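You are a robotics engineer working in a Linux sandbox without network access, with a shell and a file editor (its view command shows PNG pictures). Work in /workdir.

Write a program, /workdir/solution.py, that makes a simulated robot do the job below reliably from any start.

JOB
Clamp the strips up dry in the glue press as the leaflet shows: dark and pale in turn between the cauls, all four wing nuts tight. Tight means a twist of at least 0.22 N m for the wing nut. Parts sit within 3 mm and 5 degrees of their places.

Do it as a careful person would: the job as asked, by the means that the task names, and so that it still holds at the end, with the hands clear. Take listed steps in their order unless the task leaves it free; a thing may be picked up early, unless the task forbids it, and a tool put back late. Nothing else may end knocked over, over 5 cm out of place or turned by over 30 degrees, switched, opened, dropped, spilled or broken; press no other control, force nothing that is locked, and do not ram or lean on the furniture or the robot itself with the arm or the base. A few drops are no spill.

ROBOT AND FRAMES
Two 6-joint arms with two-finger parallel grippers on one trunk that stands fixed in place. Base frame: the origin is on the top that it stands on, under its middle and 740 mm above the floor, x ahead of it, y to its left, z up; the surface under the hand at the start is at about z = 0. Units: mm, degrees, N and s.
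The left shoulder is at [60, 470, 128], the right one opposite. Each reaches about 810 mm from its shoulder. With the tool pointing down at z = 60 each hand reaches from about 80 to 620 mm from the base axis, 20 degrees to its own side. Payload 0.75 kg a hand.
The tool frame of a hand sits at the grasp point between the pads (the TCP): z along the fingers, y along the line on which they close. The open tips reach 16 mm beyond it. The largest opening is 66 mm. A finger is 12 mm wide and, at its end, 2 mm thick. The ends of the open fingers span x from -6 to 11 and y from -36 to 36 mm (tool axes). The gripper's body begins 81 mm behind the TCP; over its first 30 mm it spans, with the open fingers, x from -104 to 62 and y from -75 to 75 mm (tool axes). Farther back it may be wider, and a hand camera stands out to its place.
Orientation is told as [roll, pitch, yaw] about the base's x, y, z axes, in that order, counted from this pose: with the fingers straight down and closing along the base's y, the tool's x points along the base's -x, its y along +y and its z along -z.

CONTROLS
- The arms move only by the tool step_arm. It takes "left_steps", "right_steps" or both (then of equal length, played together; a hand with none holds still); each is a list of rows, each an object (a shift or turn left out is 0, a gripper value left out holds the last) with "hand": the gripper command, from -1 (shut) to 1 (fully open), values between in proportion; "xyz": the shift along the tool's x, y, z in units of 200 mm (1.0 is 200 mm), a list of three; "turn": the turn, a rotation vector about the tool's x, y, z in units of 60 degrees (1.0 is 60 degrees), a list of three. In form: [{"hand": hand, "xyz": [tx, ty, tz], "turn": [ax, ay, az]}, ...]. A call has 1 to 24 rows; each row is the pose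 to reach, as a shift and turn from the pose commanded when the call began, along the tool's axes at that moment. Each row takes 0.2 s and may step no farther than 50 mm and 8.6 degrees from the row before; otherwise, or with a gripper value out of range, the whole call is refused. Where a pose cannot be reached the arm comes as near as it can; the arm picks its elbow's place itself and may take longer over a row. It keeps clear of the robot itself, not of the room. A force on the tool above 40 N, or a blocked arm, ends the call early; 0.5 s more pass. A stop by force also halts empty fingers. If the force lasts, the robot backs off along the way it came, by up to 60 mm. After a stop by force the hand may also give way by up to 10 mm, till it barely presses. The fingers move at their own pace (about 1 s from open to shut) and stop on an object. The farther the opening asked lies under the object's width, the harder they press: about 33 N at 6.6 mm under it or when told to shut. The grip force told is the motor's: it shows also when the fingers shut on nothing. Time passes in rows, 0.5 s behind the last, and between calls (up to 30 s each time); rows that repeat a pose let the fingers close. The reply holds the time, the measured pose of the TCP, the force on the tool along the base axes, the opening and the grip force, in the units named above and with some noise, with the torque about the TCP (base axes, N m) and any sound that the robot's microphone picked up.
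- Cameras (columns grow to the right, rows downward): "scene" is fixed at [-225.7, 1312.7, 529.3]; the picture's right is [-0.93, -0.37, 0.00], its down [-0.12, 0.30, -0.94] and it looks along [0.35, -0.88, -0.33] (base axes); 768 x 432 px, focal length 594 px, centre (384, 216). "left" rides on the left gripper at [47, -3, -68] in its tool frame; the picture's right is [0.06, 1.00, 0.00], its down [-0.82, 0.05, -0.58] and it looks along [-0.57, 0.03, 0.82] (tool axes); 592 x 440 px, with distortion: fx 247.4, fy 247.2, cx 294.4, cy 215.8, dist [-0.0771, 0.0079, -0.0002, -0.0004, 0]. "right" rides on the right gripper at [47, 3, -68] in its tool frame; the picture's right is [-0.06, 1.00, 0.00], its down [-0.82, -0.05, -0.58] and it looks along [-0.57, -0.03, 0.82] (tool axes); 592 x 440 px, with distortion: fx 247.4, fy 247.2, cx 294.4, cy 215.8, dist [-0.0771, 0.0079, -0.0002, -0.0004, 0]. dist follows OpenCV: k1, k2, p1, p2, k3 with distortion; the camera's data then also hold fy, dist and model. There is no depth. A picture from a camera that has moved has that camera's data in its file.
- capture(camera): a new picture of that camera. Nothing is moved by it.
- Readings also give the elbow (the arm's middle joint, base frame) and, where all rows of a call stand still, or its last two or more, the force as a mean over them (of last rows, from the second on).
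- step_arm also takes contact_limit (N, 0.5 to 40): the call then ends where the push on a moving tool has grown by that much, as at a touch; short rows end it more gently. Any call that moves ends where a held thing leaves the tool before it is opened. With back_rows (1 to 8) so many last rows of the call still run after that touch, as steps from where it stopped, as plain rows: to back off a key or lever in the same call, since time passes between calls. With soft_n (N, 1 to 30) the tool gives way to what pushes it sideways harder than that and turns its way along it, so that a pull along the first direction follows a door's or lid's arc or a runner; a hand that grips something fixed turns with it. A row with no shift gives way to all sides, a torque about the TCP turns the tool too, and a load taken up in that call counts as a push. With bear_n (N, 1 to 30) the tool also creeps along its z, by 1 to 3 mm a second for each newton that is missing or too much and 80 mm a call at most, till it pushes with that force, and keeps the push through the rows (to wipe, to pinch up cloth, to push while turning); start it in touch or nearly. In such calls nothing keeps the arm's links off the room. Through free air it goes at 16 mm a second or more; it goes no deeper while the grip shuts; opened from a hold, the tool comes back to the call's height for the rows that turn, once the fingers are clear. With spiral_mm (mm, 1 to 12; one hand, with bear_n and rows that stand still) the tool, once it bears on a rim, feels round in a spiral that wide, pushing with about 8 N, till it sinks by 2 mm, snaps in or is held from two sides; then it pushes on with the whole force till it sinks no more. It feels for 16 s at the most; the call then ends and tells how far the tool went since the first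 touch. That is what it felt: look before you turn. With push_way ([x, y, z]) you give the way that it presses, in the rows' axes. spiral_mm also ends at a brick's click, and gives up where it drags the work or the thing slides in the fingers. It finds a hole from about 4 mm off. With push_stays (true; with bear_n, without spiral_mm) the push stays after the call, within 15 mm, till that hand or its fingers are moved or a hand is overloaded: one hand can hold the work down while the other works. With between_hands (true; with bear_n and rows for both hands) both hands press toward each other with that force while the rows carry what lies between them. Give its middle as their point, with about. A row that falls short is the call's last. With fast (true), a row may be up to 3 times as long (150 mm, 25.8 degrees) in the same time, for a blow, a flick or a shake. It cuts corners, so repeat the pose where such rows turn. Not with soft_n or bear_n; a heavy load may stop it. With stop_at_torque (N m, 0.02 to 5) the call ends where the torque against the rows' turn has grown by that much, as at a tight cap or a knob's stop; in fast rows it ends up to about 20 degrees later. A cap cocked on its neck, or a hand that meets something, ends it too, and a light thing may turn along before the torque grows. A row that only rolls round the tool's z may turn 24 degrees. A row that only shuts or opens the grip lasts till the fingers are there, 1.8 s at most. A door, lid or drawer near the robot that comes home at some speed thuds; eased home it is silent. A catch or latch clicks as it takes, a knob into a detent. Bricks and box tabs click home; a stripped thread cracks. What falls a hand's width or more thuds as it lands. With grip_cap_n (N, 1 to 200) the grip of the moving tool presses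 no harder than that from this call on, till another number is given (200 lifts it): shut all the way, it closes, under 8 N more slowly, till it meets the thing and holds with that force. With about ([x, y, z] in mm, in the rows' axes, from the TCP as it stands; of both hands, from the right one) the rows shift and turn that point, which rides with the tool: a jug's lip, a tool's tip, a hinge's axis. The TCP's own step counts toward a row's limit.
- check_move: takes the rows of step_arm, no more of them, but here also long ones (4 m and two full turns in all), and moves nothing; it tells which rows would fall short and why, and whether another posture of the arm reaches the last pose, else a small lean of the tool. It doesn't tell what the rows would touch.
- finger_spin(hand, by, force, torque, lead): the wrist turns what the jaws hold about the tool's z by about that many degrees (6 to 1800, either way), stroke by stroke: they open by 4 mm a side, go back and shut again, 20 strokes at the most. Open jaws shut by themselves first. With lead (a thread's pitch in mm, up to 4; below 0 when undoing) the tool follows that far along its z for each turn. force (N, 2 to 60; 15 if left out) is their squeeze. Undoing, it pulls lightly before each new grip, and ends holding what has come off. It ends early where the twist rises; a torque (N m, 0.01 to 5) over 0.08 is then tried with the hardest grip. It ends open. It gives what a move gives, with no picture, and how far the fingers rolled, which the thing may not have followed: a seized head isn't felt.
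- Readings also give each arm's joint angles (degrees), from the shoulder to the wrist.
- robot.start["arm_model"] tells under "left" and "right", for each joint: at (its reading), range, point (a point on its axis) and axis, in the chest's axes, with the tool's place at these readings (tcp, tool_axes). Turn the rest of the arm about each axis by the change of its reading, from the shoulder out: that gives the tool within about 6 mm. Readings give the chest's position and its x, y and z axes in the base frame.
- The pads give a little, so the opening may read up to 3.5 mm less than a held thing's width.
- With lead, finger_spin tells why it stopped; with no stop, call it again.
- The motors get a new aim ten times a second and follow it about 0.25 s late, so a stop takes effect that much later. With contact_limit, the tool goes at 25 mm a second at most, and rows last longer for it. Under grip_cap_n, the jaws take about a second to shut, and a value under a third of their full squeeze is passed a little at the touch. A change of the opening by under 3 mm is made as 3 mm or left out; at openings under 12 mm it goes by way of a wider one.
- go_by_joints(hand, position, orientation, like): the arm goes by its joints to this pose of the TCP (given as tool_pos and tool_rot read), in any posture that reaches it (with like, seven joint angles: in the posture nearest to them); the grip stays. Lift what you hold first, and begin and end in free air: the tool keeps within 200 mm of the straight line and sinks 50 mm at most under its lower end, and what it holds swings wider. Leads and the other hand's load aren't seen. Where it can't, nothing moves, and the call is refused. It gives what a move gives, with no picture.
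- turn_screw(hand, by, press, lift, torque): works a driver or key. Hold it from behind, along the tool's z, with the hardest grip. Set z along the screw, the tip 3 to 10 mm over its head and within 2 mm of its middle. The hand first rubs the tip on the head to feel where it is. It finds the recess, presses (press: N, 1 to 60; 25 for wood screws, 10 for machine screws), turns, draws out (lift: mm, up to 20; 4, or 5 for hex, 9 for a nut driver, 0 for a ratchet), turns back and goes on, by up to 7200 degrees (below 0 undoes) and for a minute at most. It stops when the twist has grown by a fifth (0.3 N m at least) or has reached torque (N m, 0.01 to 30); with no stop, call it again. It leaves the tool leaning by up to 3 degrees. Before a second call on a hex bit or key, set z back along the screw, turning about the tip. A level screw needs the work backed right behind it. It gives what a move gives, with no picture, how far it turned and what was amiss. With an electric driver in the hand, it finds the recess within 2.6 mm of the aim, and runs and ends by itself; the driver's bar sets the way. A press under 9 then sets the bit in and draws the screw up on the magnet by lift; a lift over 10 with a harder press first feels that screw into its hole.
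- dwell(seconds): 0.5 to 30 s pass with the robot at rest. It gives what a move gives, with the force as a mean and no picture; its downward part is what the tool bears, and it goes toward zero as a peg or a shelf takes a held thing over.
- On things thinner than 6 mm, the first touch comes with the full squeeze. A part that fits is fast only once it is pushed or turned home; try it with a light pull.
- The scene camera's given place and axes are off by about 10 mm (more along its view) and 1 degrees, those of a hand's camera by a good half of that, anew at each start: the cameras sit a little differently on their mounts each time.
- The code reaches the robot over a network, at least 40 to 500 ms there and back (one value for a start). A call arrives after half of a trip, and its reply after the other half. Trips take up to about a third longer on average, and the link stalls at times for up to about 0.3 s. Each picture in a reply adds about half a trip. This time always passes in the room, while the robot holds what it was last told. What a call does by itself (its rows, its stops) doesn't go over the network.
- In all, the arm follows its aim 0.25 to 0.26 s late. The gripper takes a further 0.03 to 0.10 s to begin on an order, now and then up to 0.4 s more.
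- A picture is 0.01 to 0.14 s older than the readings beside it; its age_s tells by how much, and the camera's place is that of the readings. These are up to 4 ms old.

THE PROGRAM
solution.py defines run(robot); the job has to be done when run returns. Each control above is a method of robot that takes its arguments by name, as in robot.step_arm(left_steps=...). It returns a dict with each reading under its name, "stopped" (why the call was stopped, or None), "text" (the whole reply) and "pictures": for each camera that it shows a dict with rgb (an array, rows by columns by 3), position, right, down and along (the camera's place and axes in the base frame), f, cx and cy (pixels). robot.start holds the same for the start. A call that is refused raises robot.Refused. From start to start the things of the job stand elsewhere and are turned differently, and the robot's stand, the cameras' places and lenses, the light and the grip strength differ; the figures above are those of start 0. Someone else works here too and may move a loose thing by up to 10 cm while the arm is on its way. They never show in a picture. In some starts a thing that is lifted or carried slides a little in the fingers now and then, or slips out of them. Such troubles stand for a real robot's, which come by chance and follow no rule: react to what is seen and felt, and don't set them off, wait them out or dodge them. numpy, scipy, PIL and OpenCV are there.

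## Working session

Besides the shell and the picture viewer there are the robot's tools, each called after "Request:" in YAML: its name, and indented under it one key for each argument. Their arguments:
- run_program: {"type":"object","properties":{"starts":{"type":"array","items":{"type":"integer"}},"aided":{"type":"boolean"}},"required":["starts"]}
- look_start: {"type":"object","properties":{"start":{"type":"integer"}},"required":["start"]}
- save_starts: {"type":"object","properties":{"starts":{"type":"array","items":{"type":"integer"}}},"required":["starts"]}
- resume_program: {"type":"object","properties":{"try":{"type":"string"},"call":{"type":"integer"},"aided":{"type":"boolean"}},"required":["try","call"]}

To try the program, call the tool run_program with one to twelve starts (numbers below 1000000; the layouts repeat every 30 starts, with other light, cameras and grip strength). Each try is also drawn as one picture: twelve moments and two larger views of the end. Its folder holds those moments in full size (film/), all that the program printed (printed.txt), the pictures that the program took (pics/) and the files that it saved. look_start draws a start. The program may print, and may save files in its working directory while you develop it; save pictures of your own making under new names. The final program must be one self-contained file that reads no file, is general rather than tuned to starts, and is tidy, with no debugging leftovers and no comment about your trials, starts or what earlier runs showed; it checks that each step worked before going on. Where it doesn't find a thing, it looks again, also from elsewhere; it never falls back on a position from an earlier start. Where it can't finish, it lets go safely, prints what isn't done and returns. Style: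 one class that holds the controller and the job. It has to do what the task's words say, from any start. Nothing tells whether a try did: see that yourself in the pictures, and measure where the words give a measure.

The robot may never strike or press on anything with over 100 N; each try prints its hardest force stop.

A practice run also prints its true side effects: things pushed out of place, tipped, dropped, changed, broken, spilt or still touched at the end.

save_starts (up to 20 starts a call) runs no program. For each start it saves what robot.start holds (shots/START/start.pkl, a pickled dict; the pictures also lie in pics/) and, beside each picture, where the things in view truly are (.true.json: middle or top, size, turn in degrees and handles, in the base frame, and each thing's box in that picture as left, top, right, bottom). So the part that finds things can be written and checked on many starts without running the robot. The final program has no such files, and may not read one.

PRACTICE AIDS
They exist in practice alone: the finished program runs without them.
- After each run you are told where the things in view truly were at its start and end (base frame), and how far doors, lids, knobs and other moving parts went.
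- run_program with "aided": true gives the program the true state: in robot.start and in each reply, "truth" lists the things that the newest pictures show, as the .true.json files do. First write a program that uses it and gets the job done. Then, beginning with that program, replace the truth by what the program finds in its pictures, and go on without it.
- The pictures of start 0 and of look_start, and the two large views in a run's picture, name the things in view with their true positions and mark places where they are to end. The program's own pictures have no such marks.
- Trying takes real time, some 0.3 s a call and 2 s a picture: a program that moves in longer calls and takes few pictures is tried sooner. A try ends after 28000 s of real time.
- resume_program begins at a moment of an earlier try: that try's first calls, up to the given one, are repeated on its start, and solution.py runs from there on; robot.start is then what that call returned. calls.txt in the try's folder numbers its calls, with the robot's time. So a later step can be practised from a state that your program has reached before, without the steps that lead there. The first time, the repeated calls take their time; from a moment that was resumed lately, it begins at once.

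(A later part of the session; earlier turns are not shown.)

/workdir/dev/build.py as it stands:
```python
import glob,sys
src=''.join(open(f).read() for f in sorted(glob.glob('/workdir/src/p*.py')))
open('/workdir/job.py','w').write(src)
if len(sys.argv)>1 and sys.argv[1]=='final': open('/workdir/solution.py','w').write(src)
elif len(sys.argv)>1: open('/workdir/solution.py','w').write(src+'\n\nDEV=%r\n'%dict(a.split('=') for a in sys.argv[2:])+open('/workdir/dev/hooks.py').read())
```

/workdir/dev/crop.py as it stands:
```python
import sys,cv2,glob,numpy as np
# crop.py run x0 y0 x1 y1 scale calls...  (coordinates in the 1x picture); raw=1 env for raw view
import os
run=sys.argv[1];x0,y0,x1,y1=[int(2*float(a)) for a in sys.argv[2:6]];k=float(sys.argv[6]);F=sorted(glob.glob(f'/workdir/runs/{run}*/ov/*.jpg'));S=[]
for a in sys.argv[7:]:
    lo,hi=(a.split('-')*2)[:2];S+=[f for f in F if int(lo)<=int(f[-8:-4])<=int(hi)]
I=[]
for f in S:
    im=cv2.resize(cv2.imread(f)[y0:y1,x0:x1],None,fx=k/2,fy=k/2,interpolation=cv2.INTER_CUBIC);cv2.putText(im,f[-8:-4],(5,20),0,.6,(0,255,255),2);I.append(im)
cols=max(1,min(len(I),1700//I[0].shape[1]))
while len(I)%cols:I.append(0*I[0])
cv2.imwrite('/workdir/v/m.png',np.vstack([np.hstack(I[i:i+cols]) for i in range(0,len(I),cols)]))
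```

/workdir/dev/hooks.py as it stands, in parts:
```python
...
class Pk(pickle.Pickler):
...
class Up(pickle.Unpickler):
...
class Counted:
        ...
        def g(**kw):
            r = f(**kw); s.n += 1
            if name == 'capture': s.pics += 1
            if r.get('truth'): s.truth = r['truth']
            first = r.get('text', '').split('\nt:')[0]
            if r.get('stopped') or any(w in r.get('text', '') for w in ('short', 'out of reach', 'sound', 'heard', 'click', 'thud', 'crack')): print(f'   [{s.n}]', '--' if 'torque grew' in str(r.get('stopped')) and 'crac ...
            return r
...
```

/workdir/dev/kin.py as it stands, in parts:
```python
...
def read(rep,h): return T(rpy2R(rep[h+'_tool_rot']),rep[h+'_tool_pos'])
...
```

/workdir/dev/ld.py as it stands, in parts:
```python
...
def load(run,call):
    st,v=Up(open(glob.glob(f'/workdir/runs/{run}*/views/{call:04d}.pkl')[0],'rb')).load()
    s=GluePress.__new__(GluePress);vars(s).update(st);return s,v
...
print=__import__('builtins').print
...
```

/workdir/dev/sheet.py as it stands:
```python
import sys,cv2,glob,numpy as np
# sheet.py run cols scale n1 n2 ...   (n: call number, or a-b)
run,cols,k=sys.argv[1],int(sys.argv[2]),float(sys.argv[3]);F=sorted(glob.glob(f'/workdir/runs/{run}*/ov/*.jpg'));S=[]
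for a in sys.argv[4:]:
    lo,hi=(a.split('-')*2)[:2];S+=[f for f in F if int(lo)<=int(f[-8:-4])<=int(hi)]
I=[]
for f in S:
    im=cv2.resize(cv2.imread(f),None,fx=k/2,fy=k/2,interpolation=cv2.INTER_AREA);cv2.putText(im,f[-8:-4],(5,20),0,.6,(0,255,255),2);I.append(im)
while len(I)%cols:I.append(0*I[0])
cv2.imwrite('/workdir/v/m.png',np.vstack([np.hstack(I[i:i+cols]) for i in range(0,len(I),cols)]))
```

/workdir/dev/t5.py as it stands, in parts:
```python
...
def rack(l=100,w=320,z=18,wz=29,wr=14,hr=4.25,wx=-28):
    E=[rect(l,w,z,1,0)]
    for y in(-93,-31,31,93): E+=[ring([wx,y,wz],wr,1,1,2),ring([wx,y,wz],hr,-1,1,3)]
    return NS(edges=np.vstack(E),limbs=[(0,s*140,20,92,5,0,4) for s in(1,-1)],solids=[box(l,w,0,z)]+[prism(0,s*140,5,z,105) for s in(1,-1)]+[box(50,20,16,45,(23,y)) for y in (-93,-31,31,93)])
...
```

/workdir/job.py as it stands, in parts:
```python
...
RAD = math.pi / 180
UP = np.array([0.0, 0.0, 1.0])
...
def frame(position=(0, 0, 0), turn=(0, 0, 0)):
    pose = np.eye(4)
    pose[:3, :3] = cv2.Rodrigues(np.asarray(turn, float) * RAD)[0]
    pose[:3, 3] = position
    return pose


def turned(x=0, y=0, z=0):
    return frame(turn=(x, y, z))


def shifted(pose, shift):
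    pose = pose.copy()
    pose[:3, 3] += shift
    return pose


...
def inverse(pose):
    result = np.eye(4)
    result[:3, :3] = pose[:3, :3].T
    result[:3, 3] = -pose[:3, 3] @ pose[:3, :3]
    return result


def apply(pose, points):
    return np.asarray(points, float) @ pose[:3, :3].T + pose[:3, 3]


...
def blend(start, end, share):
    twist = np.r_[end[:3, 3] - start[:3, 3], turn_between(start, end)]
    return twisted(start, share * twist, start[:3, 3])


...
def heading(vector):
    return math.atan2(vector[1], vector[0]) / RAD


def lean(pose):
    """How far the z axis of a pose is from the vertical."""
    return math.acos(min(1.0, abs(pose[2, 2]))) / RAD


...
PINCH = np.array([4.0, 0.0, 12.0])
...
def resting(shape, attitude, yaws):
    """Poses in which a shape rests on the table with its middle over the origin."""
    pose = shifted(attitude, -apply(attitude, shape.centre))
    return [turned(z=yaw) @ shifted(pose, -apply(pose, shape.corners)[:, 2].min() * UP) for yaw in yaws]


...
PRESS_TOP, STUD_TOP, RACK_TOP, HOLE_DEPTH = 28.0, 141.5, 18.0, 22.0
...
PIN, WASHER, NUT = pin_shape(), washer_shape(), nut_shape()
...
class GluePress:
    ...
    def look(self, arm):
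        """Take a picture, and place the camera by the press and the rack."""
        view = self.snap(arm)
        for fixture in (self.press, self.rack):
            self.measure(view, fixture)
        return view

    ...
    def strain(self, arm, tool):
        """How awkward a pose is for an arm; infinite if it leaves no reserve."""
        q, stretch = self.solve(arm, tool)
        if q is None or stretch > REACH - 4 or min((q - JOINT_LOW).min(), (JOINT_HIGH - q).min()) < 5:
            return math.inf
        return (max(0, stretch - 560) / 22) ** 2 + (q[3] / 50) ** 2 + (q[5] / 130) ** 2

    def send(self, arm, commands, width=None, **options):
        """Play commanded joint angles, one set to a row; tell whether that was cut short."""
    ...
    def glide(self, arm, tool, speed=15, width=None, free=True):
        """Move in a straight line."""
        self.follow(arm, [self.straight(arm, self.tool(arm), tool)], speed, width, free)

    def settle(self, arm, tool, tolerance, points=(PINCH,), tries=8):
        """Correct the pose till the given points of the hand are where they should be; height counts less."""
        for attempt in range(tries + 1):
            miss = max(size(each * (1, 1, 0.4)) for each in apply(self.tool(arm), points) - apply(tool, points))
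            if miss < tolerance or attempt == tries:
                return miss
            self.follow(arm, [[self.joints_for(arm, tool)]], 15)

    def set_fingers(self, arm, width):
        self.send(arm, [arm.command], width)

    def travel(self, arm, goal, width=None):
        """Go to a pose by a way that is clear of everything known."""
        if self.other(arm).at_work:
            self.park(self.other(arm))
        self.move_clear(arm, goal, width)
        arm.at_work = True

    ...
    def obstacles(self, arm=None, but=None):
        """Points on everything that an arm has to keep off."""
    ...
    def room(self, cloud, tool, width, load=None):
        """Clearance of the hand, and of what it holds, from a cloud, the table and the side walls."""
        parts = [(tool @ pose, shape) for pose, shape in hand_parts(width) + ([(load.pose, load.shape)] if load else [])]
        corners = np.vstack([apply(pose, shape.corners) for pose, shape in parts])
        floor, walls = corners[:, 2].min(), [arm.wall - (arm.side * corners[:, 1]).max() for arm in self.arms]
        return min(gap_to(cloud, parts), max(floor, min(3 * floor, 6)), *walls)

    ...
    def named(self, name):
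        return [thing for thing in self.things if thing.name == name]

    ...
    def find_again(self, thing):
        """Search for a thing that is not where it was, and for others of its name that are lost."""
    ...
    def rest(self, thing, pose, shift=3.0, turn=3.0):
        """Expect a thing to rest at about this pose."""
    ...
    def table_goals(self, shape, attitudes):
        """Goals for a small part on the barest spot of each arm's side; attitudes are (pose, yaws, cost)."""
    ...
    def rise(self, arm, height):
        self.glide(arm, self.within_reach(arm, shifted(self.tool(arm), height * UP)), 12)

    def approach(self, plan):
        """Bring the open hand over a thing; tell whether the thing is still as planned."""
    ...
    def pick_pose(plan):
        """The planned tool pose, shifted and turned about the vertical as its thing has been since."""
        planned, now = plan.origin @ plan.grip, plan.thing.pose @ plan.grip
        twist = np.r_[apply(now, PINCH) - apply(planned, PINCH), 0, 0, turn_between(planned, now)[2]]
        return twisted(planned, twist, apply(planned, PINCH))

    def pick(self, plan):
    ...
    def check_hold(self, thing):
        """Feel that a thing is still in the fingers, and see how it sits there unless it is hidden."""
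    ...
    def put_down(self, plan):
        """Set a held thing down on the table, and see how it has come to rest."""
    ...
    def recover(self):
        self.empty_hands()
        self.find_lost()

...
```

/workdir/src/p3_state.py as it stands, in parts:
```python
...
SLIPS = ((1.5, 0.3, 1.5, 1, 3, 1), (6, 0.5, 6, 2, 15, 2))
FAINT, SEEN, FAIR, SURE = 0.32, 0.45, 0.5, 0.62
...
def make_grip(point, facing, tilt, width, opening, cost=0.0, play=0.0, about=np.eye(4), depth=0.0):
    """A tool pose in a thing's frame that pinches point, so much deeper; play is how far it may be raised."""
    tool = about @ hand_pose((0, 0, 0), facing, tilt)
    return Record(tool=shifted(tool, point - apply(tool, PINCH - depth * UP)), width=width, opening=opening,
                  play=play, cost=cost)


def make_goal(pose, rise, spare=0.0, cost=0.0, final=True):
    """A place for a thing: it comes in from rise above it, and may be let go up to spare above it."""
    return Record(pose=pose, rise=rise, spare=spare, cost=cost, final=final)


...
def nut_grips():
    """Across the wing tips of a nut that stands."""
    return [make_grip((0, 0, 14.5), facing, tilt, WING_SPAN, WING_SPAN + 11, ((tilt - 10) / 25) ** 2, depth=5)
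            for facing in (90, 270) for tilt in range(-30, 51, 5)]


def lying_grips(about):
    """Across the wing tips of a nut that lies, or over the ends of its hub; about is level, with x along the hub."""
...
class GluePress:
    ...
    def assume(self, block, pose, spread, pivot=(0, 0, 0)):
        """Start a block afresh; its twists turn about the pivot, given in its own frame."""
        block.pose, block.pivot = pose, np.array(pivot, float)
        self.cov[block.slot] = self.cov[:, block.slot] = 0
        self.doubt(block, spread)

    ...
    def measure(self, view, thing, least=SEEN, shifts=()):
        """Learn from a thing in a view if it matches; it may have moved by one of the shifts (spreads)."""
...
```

Request:
resume_program:
  try: "028_start6"
  call: 773

```text
start 6: the program ran to its end; ended at 3239 s after 900 calls; force stops 0; side effects: none; picture: runs/030_start6/film.png
truly, at the start (base frame, mm): green caul middle [281.0, 189.0, 6.0], turned -1.0 degrees; dark strip middle [269.0, 263.0, 5.0], turned 6.0 degrees; pale strip middle [318.0, -271.0, 5.0], turned -2.0 degrees; dark strip middle [338.0, 334.0, 5.0], turned 0.0 degrees; pale strip middle [338.0, -334.0, 5.0], turned 0.0 degrees; dark strip middle [383.0, 498.0, 5.0], turned -28.0 degrees; pale strip middle [314.0, -464.0, 5.0], turned 135.0 degrees; green caul middle [298.0, -194.0, 6.0], turned -3.0 degrees; cross batten middle [407.0, 74.0, 8.0], turned -83.0 degrees; cross batten middle [389.0, -65.0, 8.0], turned -72.0 degrees; guide pin middle [500.0, 128.0, 54.0], turned -89.0 degrees; guide pin middle [506.0, -152.0, 54.0], turned -89.0 degrees; wide washer middle [473.0, 81.0, 28.0], turned -89.0 degrees; wide washer middle [475.0, 19.0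, 28.0], turned -89.0 degrees; wide washer middle [476.0, -43.0, 28.0], turned -89.0 degrees; wide washer middle [477.0, -105.0, 28.0], turned -89.0 degrees
truly, at the end (base frame, mm): green caul middle [293.0, 0.0, 34.0], turned -90.0 degrees; dark strip middle [292.0, 1.0, 45.0], turned -90.0 degrees; pale strip middle [293.0, 0.0, 55.0], turned 90.0 degrees; dark strip middle [293.0, 0.0, 65.0], turned -90.0 degrees; pale strip middle [293.0, 0.0, 75.0], turned 90.0 degrees; dark strip middle [292.0, 1.0, 85.0], turned -90.0 degrees; pale strip middle [293.0, -1.0, 95.0], turned -90.0 degrees; green caul middle [292.0, 0.0, 106.0], turned 90.0 degrees; cross batten middle [293.0, -65.0, 120.0], turned 0.0 degrees; cross batten middle [293.0, 64.0, 120.0], turned 179.0 degrees; wide washer middle [334.0, 63.0, 130.0], turned -16.0 degrees; wide washer middle [334.0, -64.0, 130.0], turned -152.0 degrees; wing nut middle [251.0, -64.0, 144.0], turned 16.0 degrees; wing nut middle [335.0, 64.0, 143.0], turned 6.0 degrees; wing nut middle [326.0, -401.0, 9.0], turned -165.0 degrees; sash stile middle [303.0, 710.0, 13.0], turned -90.0 degrees
>> leaflet [array([80.09, -1.6 ,  0.03])]
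Trying again, as the hand did not get a wing nut.
Trying again, as the hand did not get a wing nut.
Trying again, as the hand did not get a wing nut.
Trying again, as the hand did not get a wing nut.
Trying again, as the hand did not get a wing nut.
Not done, as the hand did not get a wing nut: wing nuts, tightening.
end: stage 22 call 1673 pics 250 wall 764 cpu 133
```

```bash
cd /workdir; grep -v settle runs/030_start6/log.txt | head -34 | cut -c1-200;  python3 dev/sheet.py 030_start6 4 0.75 779-815
```

```text
>> leaflet [array([80.09, -1.6 ,  0.03])]
== stage 22 persist ['set_nut', (42, -64)] call 779 wall 9 cpu 4
   [779] plan wing nut: right cost 6.1 gap 1.6 fall 0 open 57.0 | at [ 529. -156.   37.] lean 35 q6 56 str 473 -> at [ 358. -397.   20.] lean 44 q6 -4 str 450 (0.7s)
   [782] see wing nut: ok 0.56 n159 twist [ 0.63 -3.15 -0.15 22.13  2.5   0.08]
   [782] plan wing nut: right cost 13.3 gap 10.1 fall 0 open 25 | at [ 541. -156.   46.] lean 10 q6 -69 str 574 -> at [ 360. -404.   25.] lean 13 q6 -4 str 367 (0.2s)
   [785] see wing nut: ok 0.64 n128 twist [ 0.35  0.02 -0.38 -4.38 -0.51 -1.04]
   [787] see wing nut: ok 0.62 n135 twist [-0.11  0.13 -0.24 -0.49  0.06  0.38]
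   [791] grip 10.7 force 25.1
   [793] see wing nut held: ok 0.66*/0.68/0.69 n123 twist [ 1.47  3.24  0.45  1.25  0.05 -0.07]
   [795] see wing nut held: ok 0.57*/0.67/0.69 n120 twist [-0.01  0.1  -0.71 -0.04 -0.37  0.24]
   [800] see wing nut: ok 0.65 n129 twist [ 2.25  1.13 -0.12 -4.56 18.3   1.1 ]
   [800] plan wing nut: right cost 12.0 gap 11.4 fall 0 open 25 | at [ 358. -404.   27.] lean 0 q6 -4 str 323 -> at [ 378. -466.   27.] lean 19 q6 3 str 271 (0.3s)
   [802] see wing nut: ok 0.62 n119 twist [-0.13 -0.01 -0.15  0.01 -0.08  0.36]
   [804] see wing nut: ok 0.61 n127 twist [ 0.26  0.19  0.12  0.04 -0.07 -0.27]
   [811] grip 10.7 force 24.9
   [813] see wing nut held: ok 0.62*/0.63/0.63 n117 twist [-0.4   0.08  0.16 -0.01 -1.37 -0.09]
   [815] see wing nut held: ok 0.61*/0.61/0.61 n118 twist [-0.05 -0.01  0.05 -0.05  0.19 -0.12]
   [820] see wing nut: ok 0.64 n151 twist [ -3.17  -0.25  -0.01   0.09 -20.76   0.04]
   [820] plan wing nut: right cost 12.0 gap 11.5 fall 0 open 25 | at [ 381. -466.   27.] lean 0 q6 0 str 338 -> at [ 331. -403.   24.] lean 21 q6 -1 str 363 (0.3s)
   [822] see wing nut: ok 0.75 n132 twist [-0.33 -0.17 -0.61 -0.01  0.7  -0.25]
   [824] see wing nut: ok 0.73 n129 twist [-0.11  0.01 -0.24  0.22 -0.14  0.11]
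   [832] grip 10.7 force 24.9
   [834] see wing nut held: ok 0.72*/0.69/0.72 n117 twist [ 0.43  0.13 -0.09 -0.93 -0.96 -0.83]
   [836] see wing nut held: ok 0.69*/0.71/0.72 n116 twist [-0.08 -0.03  0.21 -0.34 -0.68 -0.02]
   [841] see wing nut: ok 0.66 n135 twist [ 2.43  1.34 -0.33 -4.96 18.36 -0.21]
   [841] plan wing nut: right cost 12.0 gap 11.4 fall 0 open 25 | at [ 328. -403.   27.] lean 0 q6 -2 str 296 -> at [ 348. -466.   27.] lean 19 q6 1 str 242 (0.4s)
   [843] see wing nut: ok 0.61 n121 twist [-0.3  -0.11 -0.2   0.02 -0.64 -0.21]
   [845] see wing nut: ok 0.61 n133 twist [-0.1  -0.19 -0.08 -0.02 -0.02  0.35]
   [851] grip 10.7 force 25.1
   [853] see wing nut held: ok 0.62*/0.64/0.63 n115 twist [ 0.01  0.18  0.45  0.1  -1.12 -0.06]
   [855] see wing nut held: ok 0.64*/0.64/0.62 n116 twist [ 0.03  0.01 -0.01  0.18 -0.17  0.06]
   [860] see wing nut: ok 0.64 n146 twist [ -1.53   0.73  -0.47   0.14 -18.79   0.94]
   [860] plan wing nut: right cost 12.0 gap 11.4 fall 0 open 25 | at [ 353. -465.   27.] lean 0 q6 -1 str 311 -> at [ 361. -373.   25.] lean 19 q6 1 str 392 (0.2s)
   [862] see wing nut: ok 0.75 n131 twist [-0.46 -0.08 -0.3  -0.05 -1.04 -0.4 ]
```

View /workdir/v/m.png

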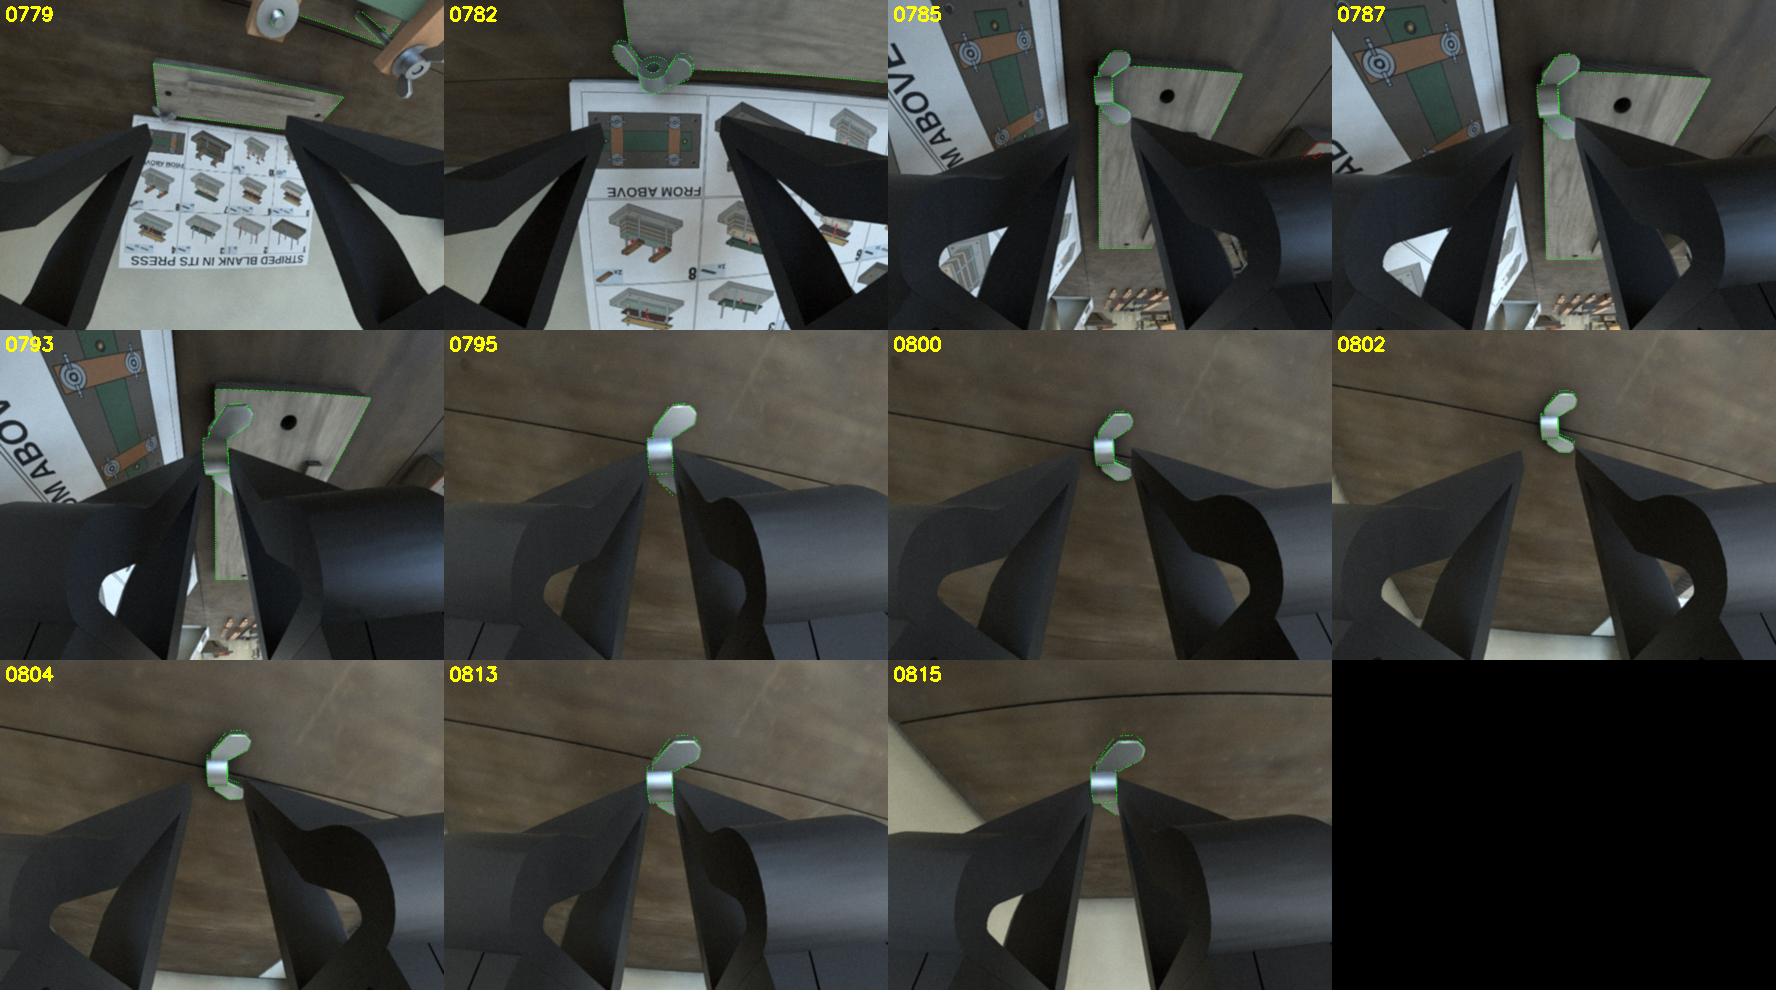

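```bash
cd /workdir/dev; cat > mk.py <<'E'
from ld import *
run,call,stage=sys.argv[1],int(sys.argv[2]),int(sys.argv[3])
st,v=Up(open(glob.glob(f'/workdir/runs/{run}*/views/{call:04d}.pkl')[0],'rb')).load()
f=glob.glob(f'/workdir/runs/{run}*')[0]+f'/state_{stage:02d}_{call}.pkl'
with open(f,'wb') as fh: Pk(fh).dump(st)
print(f)
E
python3 mk.py 030_start6 800 21
cat > x9.py <<'E'
nut=[t for t in s.named('wing nut') if not t.placed][0]; arm=s.arms[1]
s.measure(s.look(arm),nut)
def trial(leanshare,press,tilt):
    for k in range(3):
        lying = turned(z=-heading(nut.pose[:, 2])) @ shifted(nut.pose, -nut.pose[:3, 3]); about=inverse(lying)
        roll=math.asin(about[0,2])/RAD
        ab=blend(about, inverse(turned(y=90) @ turned(z=math.copysign(90, lying[1, 0]))), leanshare)
        grips=[make_grip((0,0,15.5),f,tilt,43,55,0,12,ab,6) for f in (0,180)]+[make_grip((0,0,15.5),f,-tilt,43,55,.5,12,ab,6) for f in (0,180)]
        plan=s.plan(nut,grips,[make_goal(nut.pose,30,final=False)],[arm])
        if s.approach(plan): break
    s.glide(arm, shifted(s.pick_pose(plan), 20 * UP), width=plan.opening); s.measure(s.look(arm),nut)
    tool=s.pick_pose(plan)
    s.settle(arm, shifted(tool, 16 * UP), 1.2, tries=2); s.glide(arm, shifted(tool, 3 * UP), 8); s.glide(arm, tool, 8); s.settle(arm, tool, 0.8, tries=3)
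    s.glide(arm, shifted(tool, -press * UP), 4, free=False); h=s.tool(arm)[2,3]-tool[2,3]
    s.set_fingers(arm,0); w=arm.width; s.look(arm)
    pose = inverse(s.tool(arm)) @ nut.pose; nut.holder,nut.plan=arm,plan; plan.origin=nut.pose
    s.assume(nut, pose, (0.8, 1, 0.8, 5, 1.5, 1.5), apply(inverse(pose), PINCH))
    s.rise(arm,35); f=s.measure(s.look(arm),nut,FAINT,SLIPS); s.send(arm,[arm.command]*20); f2=s.measure(s.look(arm),nut,FAINT,SLIPS)
    print('>> lean',leanshare,'press',press,'tilt',tilt,'roll %.0f h %.1f'%(roll,h),'w',w,arm.width,f and f.twist,f2 and f2.twist, 'tips',apply(nut.pose,[(23,0,15.5),(-23,0,15.5)]).ravel())
    plan.goal=make_goal(plan.origin,30,final=False); s.put_down(plan)
for a in [(0,4,35),(0,4,20),(1,4,35),(.5,4,35),(0,2,35),(0,6,45)]:
    try: trial(*a)
    except Trouble as e: print('>>',a,e); s.recover()
E
python3 build.py dev resume=/workdir/runs/030_start6/state_21_800.pkl exp=/workdir/dev/x9.py
```

```text
/workdir/runs/030_start6/state_21_800.pkl
```

Request:
resume_program:
  try: "030_start6"
  call: 800

```text
start 6: the program ran to its end; ended at 1818 s after 53 calls; force stops 0; side effects: none; picture: runs/031_start6/film.png
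truly, at the start (base frame, mm): green caul middle [281.0, 189.0, 6.0], turned -1.0 degrees; dark strip middle [269.0, 263.0, 5.0], turned 6.0 degrees; pale strip middle [318.0, -271.0, 5.0], turned -2.0 degrees; dark strip middle [338.0, 334.0, 5.0], turned 0.0 degrees; pale strip middle [338.0, -334.0, 5.0], turned 0.0 degrees; dark strip middle [383.0, 498.0, 5.0], turned -28.0 degrees; pale strip middle [314.0, -464.0, 5.0], turned 135.0 degrees; green caul middle [298.0, -194.0, 6.0], turned -3.0 degrees; cross batten middle [407.0, 74.0, 8.0], turned -83.0 degrees; cross batten middle [389.0, -65.0, 8.0], turned -72.0 degrees; guide pin middle [500.0, 128.0, 54.0], turned -89.0 degrees; guide pin middle [506.0, -152.0, 54.0], turned -89.0 degrees; wide washer middle [473.0, 81.0, 28.0], turned -89.0 degrees; wide washer middle [475.0, 19.0, 28.0], turned -89.0 degrees; wide washer middle [476.0, -43.0, 28.0], turned -89.0 degrees; wide washer middle [477.0, -105.0, 28.0], turned -89.0 degrees
truly, at the end (base frame, mm): green caul middle [293.0, 0.0, 34.0], turned -90.0 degrees; dark strip middle [292.0, 1.0, 45.0], turned -90.0 degrees; pale strip middle [293.0, 0.0, 55.0], turned 90.0 degrees; dark strip middle [293.0, 0.0, 65.0], turned -90.0 degrees; pale strip middle [293.0, 0.0, 75.0], turned 90.0 degrees; dark strip middle [292.0, 1.0, 85.0], turned -90.0 degrees; pale strip middle [293.0, -1.0, 95.0], turned -90.0 degrees; green caul middle [292.0, 0.0, 106.0], turned 90.0 degrees; cross batten middle [293.0, -65.0, 120.0], turned 0.0 degrees; cross batten middle [293.0, 64.0, 120.0], turned 179.0 degrees; wide washer middle [334.0, 63.0, 130.0], turned -16.0 degrees; wide washer middle [334.0, -64.0, 130.0], turned -152.0 degrees; wing nut middle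 [251.0, -64.0, 144.0], turned 16.0 degrees; wing nut middle [335.0, 64.0, 143.0], turned 6.0 degrees; wing nut middle [365.0, -418.0, 12.0], turned -78.0 degrees; sash stile middle [303.0, 710.0, 13.0], turned -90.0 degrees
>> lean 0 press 4 tilt 35 roll 18 h 0.1 w 42.6 42.6 [ 0.63  0.07 -0.31 -0.8  -3.73 -0.45] [ 0.01  0.   -0.03  0.07 -0.52 -0.03] tips [  5.83 -22.01   4.69  -1.8   22.44  13.77]
>> lean 0 press 4 tilt 20 roll 18 h -0.3 w 2.9 2.9 None None tips [  5.15 -20.93   2.77  -0.14  22.77  16.14]
found wing nut 853 moved [ 0.23 -7.52 -7.61] lean 3 placed False
Traceback (most recent call last):
  File "solution.py", line 1929, in run
    if 'exp' in DEV: exec(open(DEV['exp']).read(), dict(globals(), job=job, s=job))
                     ~~~~^^^^^^^^^^^^^^^^^^^^^^^^^^^^^^^^^^^^^^^^^^^^^^^^^^^^^^^^^^
  File "<string>"
>> 10, in trial
  File "solution.py", line 1400, in approach
    thing, expected = plan.thing, plan.thing.pose
                      ^^^^^^^^^^
AttributeError: 'NoneType' object has no attribute 'thing'

end: stage 0 call 853 pics 18 wall 120 cpu 77
```

```bash
cd /workdir; grep -v "identify" runs/031_start6/log.txt | head -34 | cut -c1-200;  python3 dev/crop.py 031_start6 170 60 420 260 1.7 801-845
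```

```text
   [801] see wing nut: ok 0.63 n130 twist [ 2.22  0.79 -0.14 -4.5  17.78  1.47]
   [801] plan wing nut: right cost 2.5 gap 4.8 fall 0.0 open 55 | at [ 353. -402.   15.] lean 35 q6 42 str 334 -> at [ 353. -402.   15.] lean 35 q6 42 str 334 (0.0s)
   [803] see wing nut: ok 0.69 n121 twist [-0.72 -0.79 -0.54 -0.6   0.58 -0.65]
   [805] see wing nut: ok 0.70 n135 twist [ 0.    0.01 -0.46 -0.28 -0.36 -0.01]
   [806] settle 1 -> 1.03 (tol 1.2) [-0.5 -0.6  5.5] [0.9 0.  0.9]
   [811] settle 3 -> 0.96 (tol 0.8) [-1.4 -0.5  0.8] [-1.  -0.5  0.6] [-0.9 -0.4  0.6] [-0.8 -0.4  0.6]
   [813] grip 42.6 force 24.4
   [816] see wing nut held: ok 0.72*/0.72/0.72 n176 twist [ 0.63  0.07 -0.31 -0.8  -3.73 -0.45]
   [818] see wing nut held: ok 0.71*/0.71/0.71 n180 twist [ 0.01  0.   -0.03  0.07 -0.52 -0.03]
>> lean 0 press 4 tilt 35 roll 18 h 0.1 w 42.6 42.6 [ 0.63  0.07 -0.31 -0.8  -3.73 -0.45] [ 0.01  0.   -0.03  0.07 -0.52 -0.03] tips [  5.83 -22.01   4.69  -1.8   22.44  13.77]
   [820] see wing nut held: ok 0.72*/0.71/0.72 n180 twist [-0.    0.   -0.01  0.05 -0.24  0.01]
   [825] see wing nut: ok 0.71 n134 twist [-0.45 -0.63 -0.47 -0.16 -1.03 -0.51]
   [825] plan wing nut: right cost 2.1 gap 4.8 fall 0.0 open 55 | at [ 352. -402.   17.] lean 20 q6 58 str 321 -> at [ 352. -402.   17.] lean 20 q6 58 str 321 (0.0s)
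   [827] see wing nut: ok 0.71 n131 twist [ 0.08 -0.07 -0.38 -0.32  0.12  0.19]
   [829] see wing nut: ok 0.67 n156 twist [-0.01  0.14 -0.24 -0.23  0.09  0.08]
   [830] settle 1 -> 0.24 (tol 1.2) [-0.3  0.1  3.9] [ 0.2 -0.1 -0.2]
   [833] settle 1 -> 0.60 (tol 0.8) [-0.7  0.6  0.5] [-0.4  0.3  0.2]
   [835] grip 2.9 force 24.6
   [838] see wing nut held: NO 0.20/0.24*/0.00 n46 twist [-0.05  0.68 -0.26 -7.13 -1.85  0.15]
   [840] see wing nut held: NO 0.14/0.23*/0.00 n46 twist [-0.11  0.67 -0.19 -7.1  -2.29 -0.16]
>> lean 0 press 4 tilt 20 roll 18 h -0.3 w 2.9 2.9 None None tips [  5.15 -20.93   2.77  -0.14  22.77  16.14]
   [842] see wing nut held: NO 0.18/0.25*/0.00 n44 twist [-0.02  0.62 -0.25 -7.22 -2.09 -0.09]
   [847] see wing nut: NO 0.18 n146 twist [ -5.56   0.43   0.05   5.44 -19.07  -1.11]
   [847] find_again wing nut [ 354.33 -411.69    8.51]
found wing nut 853 moved [ 0.23 -7.52 -7.61] lean 3 placed False
   [853] plan wing nut: none (0.0s)
Traceback (most recent call last):
  File "solution.py", line 1929, in run
    if 'exp' in DEV: exec(open(DEV['exp']).read(), dict(globals(), job=job, s=job))
                     ~~~~^^^^^^^^^^^^^^^^^^^^^^^^^^^^^^^^^^^^^^^^^^^^^^^^^^^^^^^^^^
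  File "<string>", line 22, in <module>
  File "<string>", line 10, in trial
  File "solution.py", line 1400, in approach
    thing, expected = plan.thing, plan.thing.pose
```

View /workdir/v/m.png

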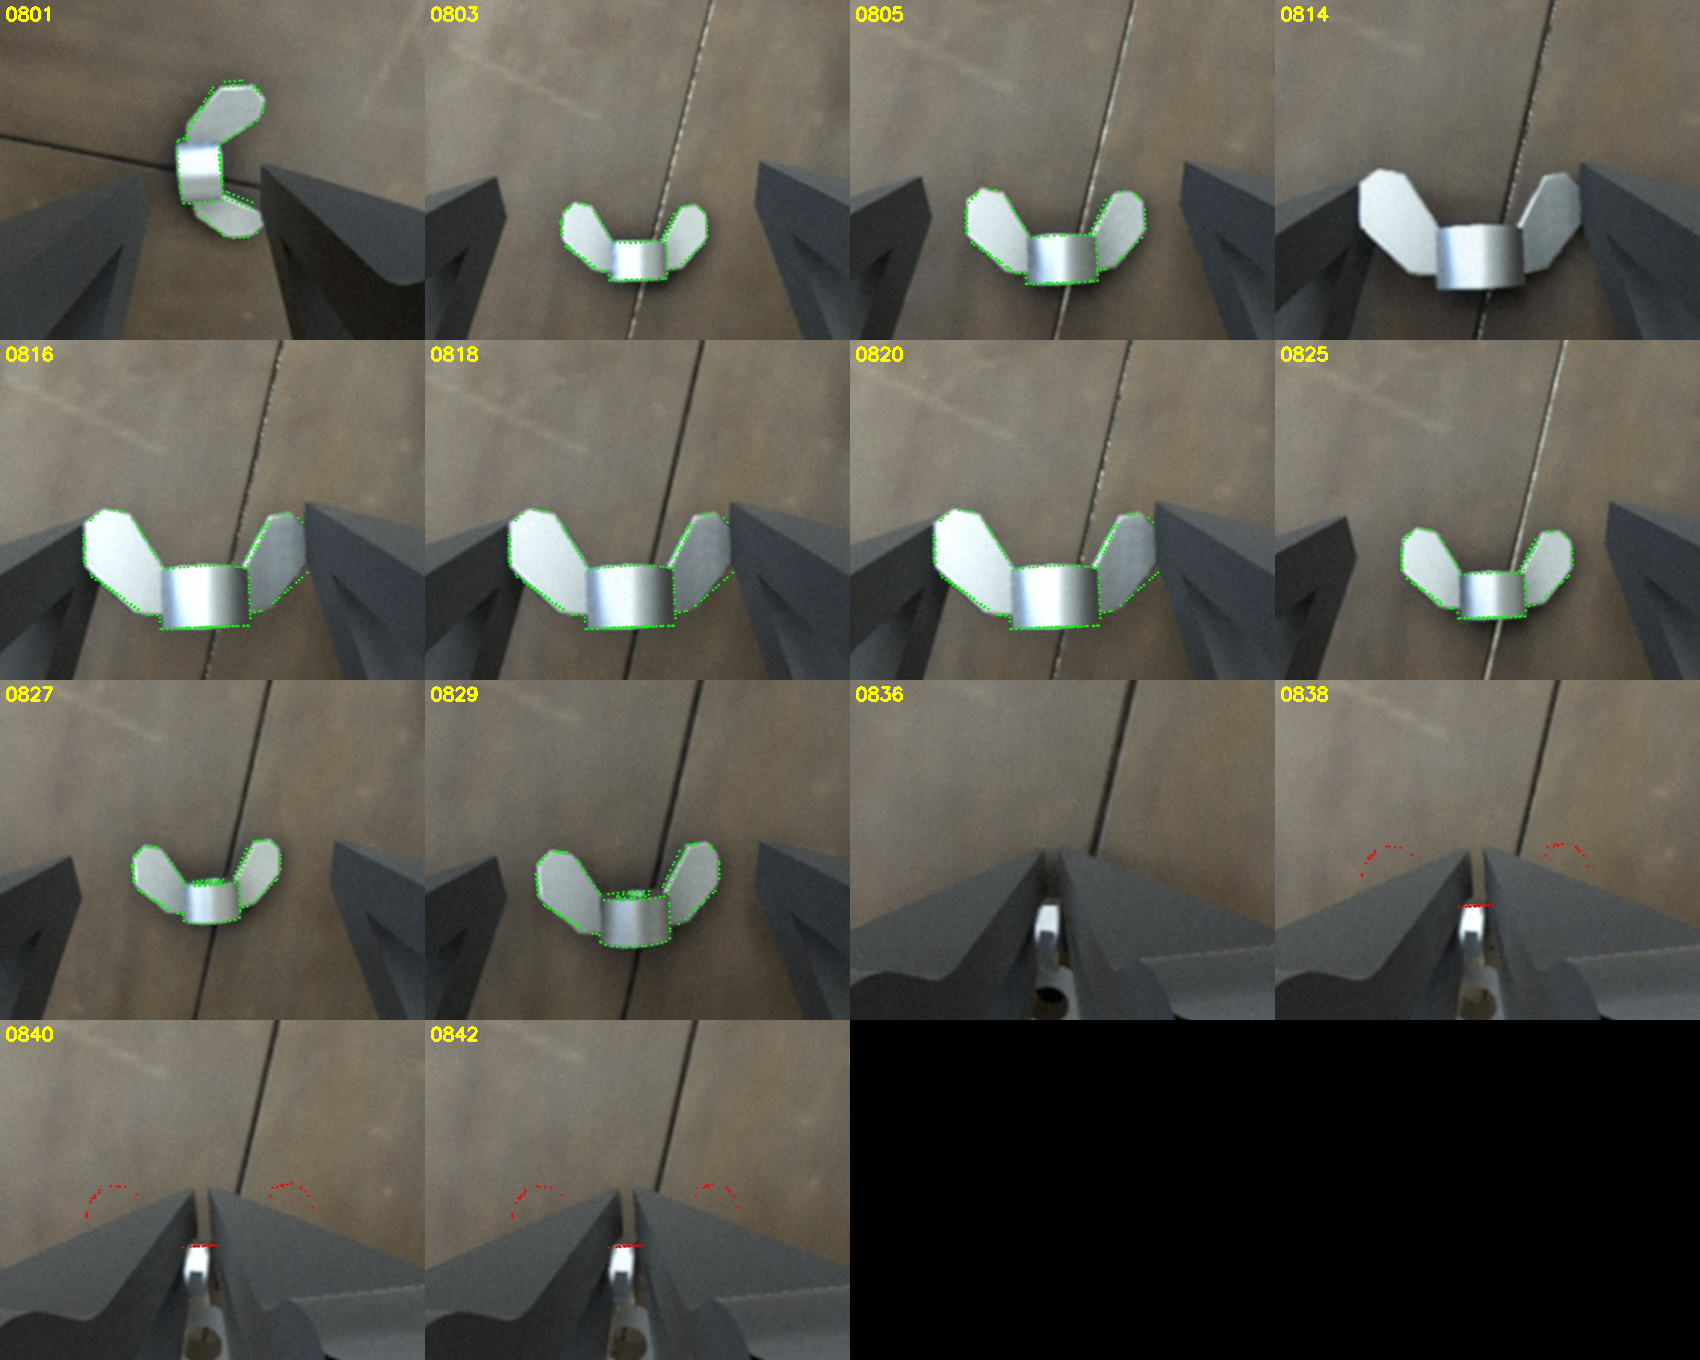

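```bash
cd /workdir/dev; cat > x9.py <<'E'
nut=[t for t in s.named('wing nut') if not t.placed][0]; arm=s.arms[1]
s.measure(s.look(arm),nut)
def do(ways):
    for k in range(4):
        plan=s.plan(nut,*ways())
        if s.approach(plan): break
    s.pick(plan); return plan
def laydown():
    if lean(nut.pose)<45:
        s.put_down(do(lambda:(nut_grips(), s.table_goals(NUT,[(turned(x=a),range(0,360,20),abs(a-90)/10) for a in (80,90)]))))
def hub(short):
    def ways():
        lying = turned(z=-heading(nut.pose[:, 2])) @ shifted(nut.pose, -nut.pose[:3, 3])
        goals=[make_goal(shifted(p,apply(s.rack.pose,(x,y,RACK_TOP))),35,0,(spin/20)**2,False) for x,y in ((-28,-135),(22,-135)) for spin in range(-30,31,10) for e in (90,270) for p in resting(NUT,turned(y=short)@turned(z=e+spin),range(0,360,15))]
        return [g for g in lying_grips(inverse(lying)) if g.width==11],goals
    plan=do(ways); pose=plan.goal.pose; a=plan.arm; tool=pose@plan.grip
    s.travel(a, shifted(tool,35*UP)); s.check_hold(nut)
    low=apply(tool@nut.pose,NUT.corners)[:,2].min()-RACK_TOP; tool=shifted(tool,-low*UP)
    s.glide(a,shifted(tool,8*UP),10); s.settle(a,shifted(tool,8*UP),1.5,tries=2); s.glide(a,shifted(tool,-1*UP),5,free=False); h=s.tool(a)[2,3]-tool[2,3]; s.look(a)
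    s.set_fingers(a,19); s.rest(nut,frame(apply(pose,(0,0,0))*(1,1,0)+RACK_TOP*UP,(0,0,heading(pose[:,0]))),4,8); s.look(a)
    s.glide(a,s.tool(a)@frame((0,0,-25)),6); s.look(a); s.rise(a,25)
    f=s.measure(s.look(a),nut,FAIR)
    if not f: s.find_again(nut)
    print('>> hub',short,'h %.1f'%h,f and f.twist,'lean %.0f'%lean(nut.pose),(inverse(s.rack.pose)@nut.pose)[:3,3],s.robot.n)
def wing(tilt):
    def ways():
        lying = turned(z=-heading(nut.pose[:, 2])) @ shifted(nut.pose, -nut.pose[:3, 3])
        ab=inverse(turned(y=90) @ turned(z=math.copysign(90, lying[1, 0])))
        return [make_grip((0,0,15.5),f,t,46,53,0,12,ab,2) for f in (0,180) for t in (tilt,-tilt)],[make_goal(nut.pose,30,final=False)]
    for k in range(4):
        plan=s.plan(nut,*ways())
        if s.approach(plan): break
    s.glide(arm, shifted(s.pick_pose(plan), 20 * UP), width=plan.opening); s.measure(s.look(arm),nut)
    tool=s.pick_pose(plan)
    s.settle(arm, shifted(tool, 16 * UP), 1.2, tries=2); s.glide(arm, shifted(tool, 3 * UP), 8); s.glide(arm, tool, 8); s.settle(arm, tool, 0.8, tries=3)
    s.glide(arm, shifted(tool, -5 * UP), 4, free=False); h=s.tool(arm)[2,3]-tool[2,3]
    s.set_fingers(arm,0); w=arm.width; s.look(arm)
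    pose = inverse(s.tool(arm)) @ nut.pose; nut.holder,nut.plan=arm,plan; plan.origin=nut.pose
    s.assume(nut, pose, (0.8, 1, 0.8, 5, 1.5, 1.5), apply(inverse(pose), PINCH))
    s.rise(arm,35); f=s.measure(s.look(arm),nut,FAINT,SLIPS)
    print('>> wing tilt',tilt,'h %.1f'%h,'w',w,arm.width,f and f.twist, 'tips',apply(nut.pose,[(23,0,15.5),(-23,0,15.5)]).ravel())
    plan.goal=make_goal(plan.origin,30,final=False); s.put_down(plan)
for f,a in [(hub,35),(hub,35),(hub,38),(wing,35),(wing,20),(wing,40),(hub,35)]:
    try: laydown(); f(a)
    except Trouble as e: print('>>',a,e); s.recover()
E
python3 build.py dev resume=/workdir/runs/030_start6/state_21_800.pkl exp=/workdir/dev/x9.py
```

```text
(no output)
```

Request:
resume_program:
  try: "030_start6"
  call: 800

```text
start 6: the program ran to its end; ended at 1724 s after 1 calls; force stops 0; side effects: none; picture: runs/032_start6/film.png
truly, at the start (base frame, mm): green caul middle [281.0, 189.0, 6.0], turned -1.0 degrees; dark strip middle [269.0, 263.0, 5.0], turned 6.0 degrees; pale strip middle [318.0, -271.0, 5.0], turned -2.0 degrees; dark strip middle [338.0, 334.0, 5.0], turned 0.0 degrees; pale strip middle [338.0, -334.0, 5.0], turned 0.0 degrees; dark strip middle [383.0, 498.0, 5.0], turned -28.0 degrees; pale strip middle [314.0, -464.0, 5.0], turned 135.0 degrees; green caul middle [298.0, -194.0, 6.0], turned -3.0 degrees; cross batten middle [407.0, 74.0, 8.0], turned -83.0 degrees; cross batten middle [389.0, -65.0, 8.0], turned -72.0 degrees; guide pin middle [500.0, 128.0, 54.0], turned -89.0 degrees; guide pin middle [506.0, -152.0, 54.0], turned -89.0 degrees; wide washer middle [473.0, 81.0, 28.0], turned -89.0 degrees; wide washer middle [475.0, 19.0, 28.0], turned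 -89.0 degrees; wide washer middle [476.0, -43.0, 28.0], turned -89.0 degrees; wide washer middle [477.0, -105.0, 28.0], turned -89.0 degrees
truly, at the end (base frame, mm): green caul middle [293.0, 0.0, 34.0], turned -90.0 degrees; dark strip middle [292.0, 1.0, 45.0], turned -90.0 degrees; pale strip middle [293.0, 0.0, 55.0], turned 90.0 degrees; dark strip middle [293.0, 0.0, 65.0], turned -90.0 degrees; pale strip middle [293.0, 0.0, 75.0], turned 90.0 degrees; dark strip middle [292.0, 1.0, 85.0], turned -90.0 degrees; pale strip middle [293.0, -1.0, 95.0], turned -90.0 degrees; green caul middle [292.0, 0.0, 106.0], turned 90.0 degrees; cross batten middle [293.0, -65.0, 120.0], turned 0.0 degrees; cross batten middle [293.0, 64.0, 120.0], turned 179.0 degrees; wing nut middle [251.0, -64.0, 144.0], turned 16.0 degrees; wing nut middle [335.0, 64.0, 143.0], turned 6.0 degrees; wing nut middle [363.0, -398.0, 9.0], turned -165.0 degrees; sash stile middle [303.0, 710.0, 13.0], turned -90.0 degrees; sash mullion middle [363.0, 710.0, 8.0], turned -90.0 degrees; sash stile middle [243.0, 710.0, 13.0], turned -90.0 degrees
Traceback (most recent call last):
  File "solution.py", line 1929, in run
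    if 'exp' in DEV: exec(open(DEV['exp']).read(), dict(globals(), job=job, s=job))
                     ~~~~^^^^^^^^^^^^^^^^^^^^^^^^^^^^^^^^^^^^^^^^^^^^^^^^^^^^^^^^^^
  File "<string>"
>> ine 6, in do
  File "solution.py", line 1400, in approach
    thing, expected = plan.thing, plan.thing.pose
                      ^^^^^^^^^^
AttributeError: 'NoneType' object has no attribute 'thing'

end: stage 0 call 801 pics 1 wall 4 cpu 4
```

```bash
cd /workdir/dev; cat > b2.py <<'E'
from ld import *
s,v=load('030_start6',802)
nut=[t for t in s.named('wing nut') if not t.placed][0]; arm=s.arms[1]
lying = turned(z=-heading(nut.pose[:, 2])) @ shifted(nut.pose, -nut.pose[:3, 3])
cloud=s.obstacles(but=nut)
for short in (35,38,41):
  for up in (6,8):
    about=inverse(lying)
    g=make_grip(5.5 * UP + up * about[:3, 2], 90, 20, 11, 25, 0,0, about); g2=make_grip(5.5 * UP + up * about[:3, 2], 90, -20, 11, 25, 0,0, about)
    for gg in (g,g2):
      best=[]
      for e in (90,270):
        for p in resting(NUT,turned(y=short)@turned(z=e),range(0,360,15)):
            t=shifted(p,apply(s.rack.pose,(-28,-135,RACK_TOP)))@gg.tool
            if t[2,2]<-.5 and s.strain(arm,t)<99: best.append((s.room(cloud,t,25),s.room(cloud,t,19),s.room(cloud,t,11),s.strain(arm,t),lean(t),heading(t[:,2])))
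      print(short,up,np.array(sorted(best)[::-1][:2]).ravel())
E
python3 b2.py
```

```text
35 6 [ -0.17   1.73   3.49   2.44  54.54 136.42  -0.24   1.56   4.48   4.14  54.54  76.42]
35 6 []
35 8 [  0.63   2.52   5.7    5.73  54.54  61.42   0.57   2.63   4.18   2.44  54.54 136.42]
35 8 []
38 6 [ 0.4   2.21  4.94  3.87 51.55 76.47  0.37  2.24  4.87  5.17 51.55 61.47]
38 6 []
38 8 [  1.27   3.39   6.04   5.16  51.55  61.47   1.22   3.07   5.94   2.27  51.55 136.47]
38 8 []
41 6 [  1.11   2.62   5.51   4.58  48.55  61.54   1.05   2.7    5.29   2.12  48.55 136.54]
41 6 [  0.06   1.12   3.52   3.19  58.87  87.88   0.01   1.14   3.49   2.53  58.87 102.88]
41 8 [  1.93   4.33   6.52   3.    48.55  91.54   1.86   3.78   6.43   2.26  48.55 121.54]
41 8 [  0.9    2.39   4.75   2.13  58.87 117.88   0.88   2.62   4.55   4.32  58.87  72.88]
```

```bash
cd /workdir/dev; python3 - <<'E'
s=open('x9.py').read()
s=s.replace("return [g for g in lying_grips(inverse(lying)) if g.width==11],goals","about=inverse(lying); return [make_grip(5.5*UP+7*about[:3,2],f,t,11,19,(t/30)**2,0,about) for f in (90,270) for t in range(-40,51,10)],goals")
open('x9.py','w').write(s)
E
cat > b3.py <<'E'
from ld import *
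s,v=load('030_start6',802)
src=open('x9.py').read().split("for f,a in [(hub")[0].replace("s.measure(s.look(arm),nut)\n","\n",1).replace("plan=do(ways); pose","plan=s.plan(nut,*ways()); print(plan.cost,plan.gap,plan.goal.pose@plan.grip); return; pose")
exec(src); hub(35); hub(38)
E
python3 b3.py; python3 build.py dev resume=/workdir/runs/030_start6/state_21_800.pkl exp=/workdir/dev/x9.py
```

```text
3.603190920179742 11.541788923657654 [[  -1.      0.     -0.02  519.75]
 [  -0.02    0.58    0.81 -165.63]
 [   0.01    0.81   -0.58   38.73]
 [   0.      0.      0.      1.  ]]
3.0843881091614485 12.408951400835138 [[  -0.85   -0.44   -0.3   478.21]
 [  -0.49    0.44    0.75 -162.7 ]
 [  -0.2     0.78   -0.59   40.12]
 [   0.      0.      0.      1.  ]]
```

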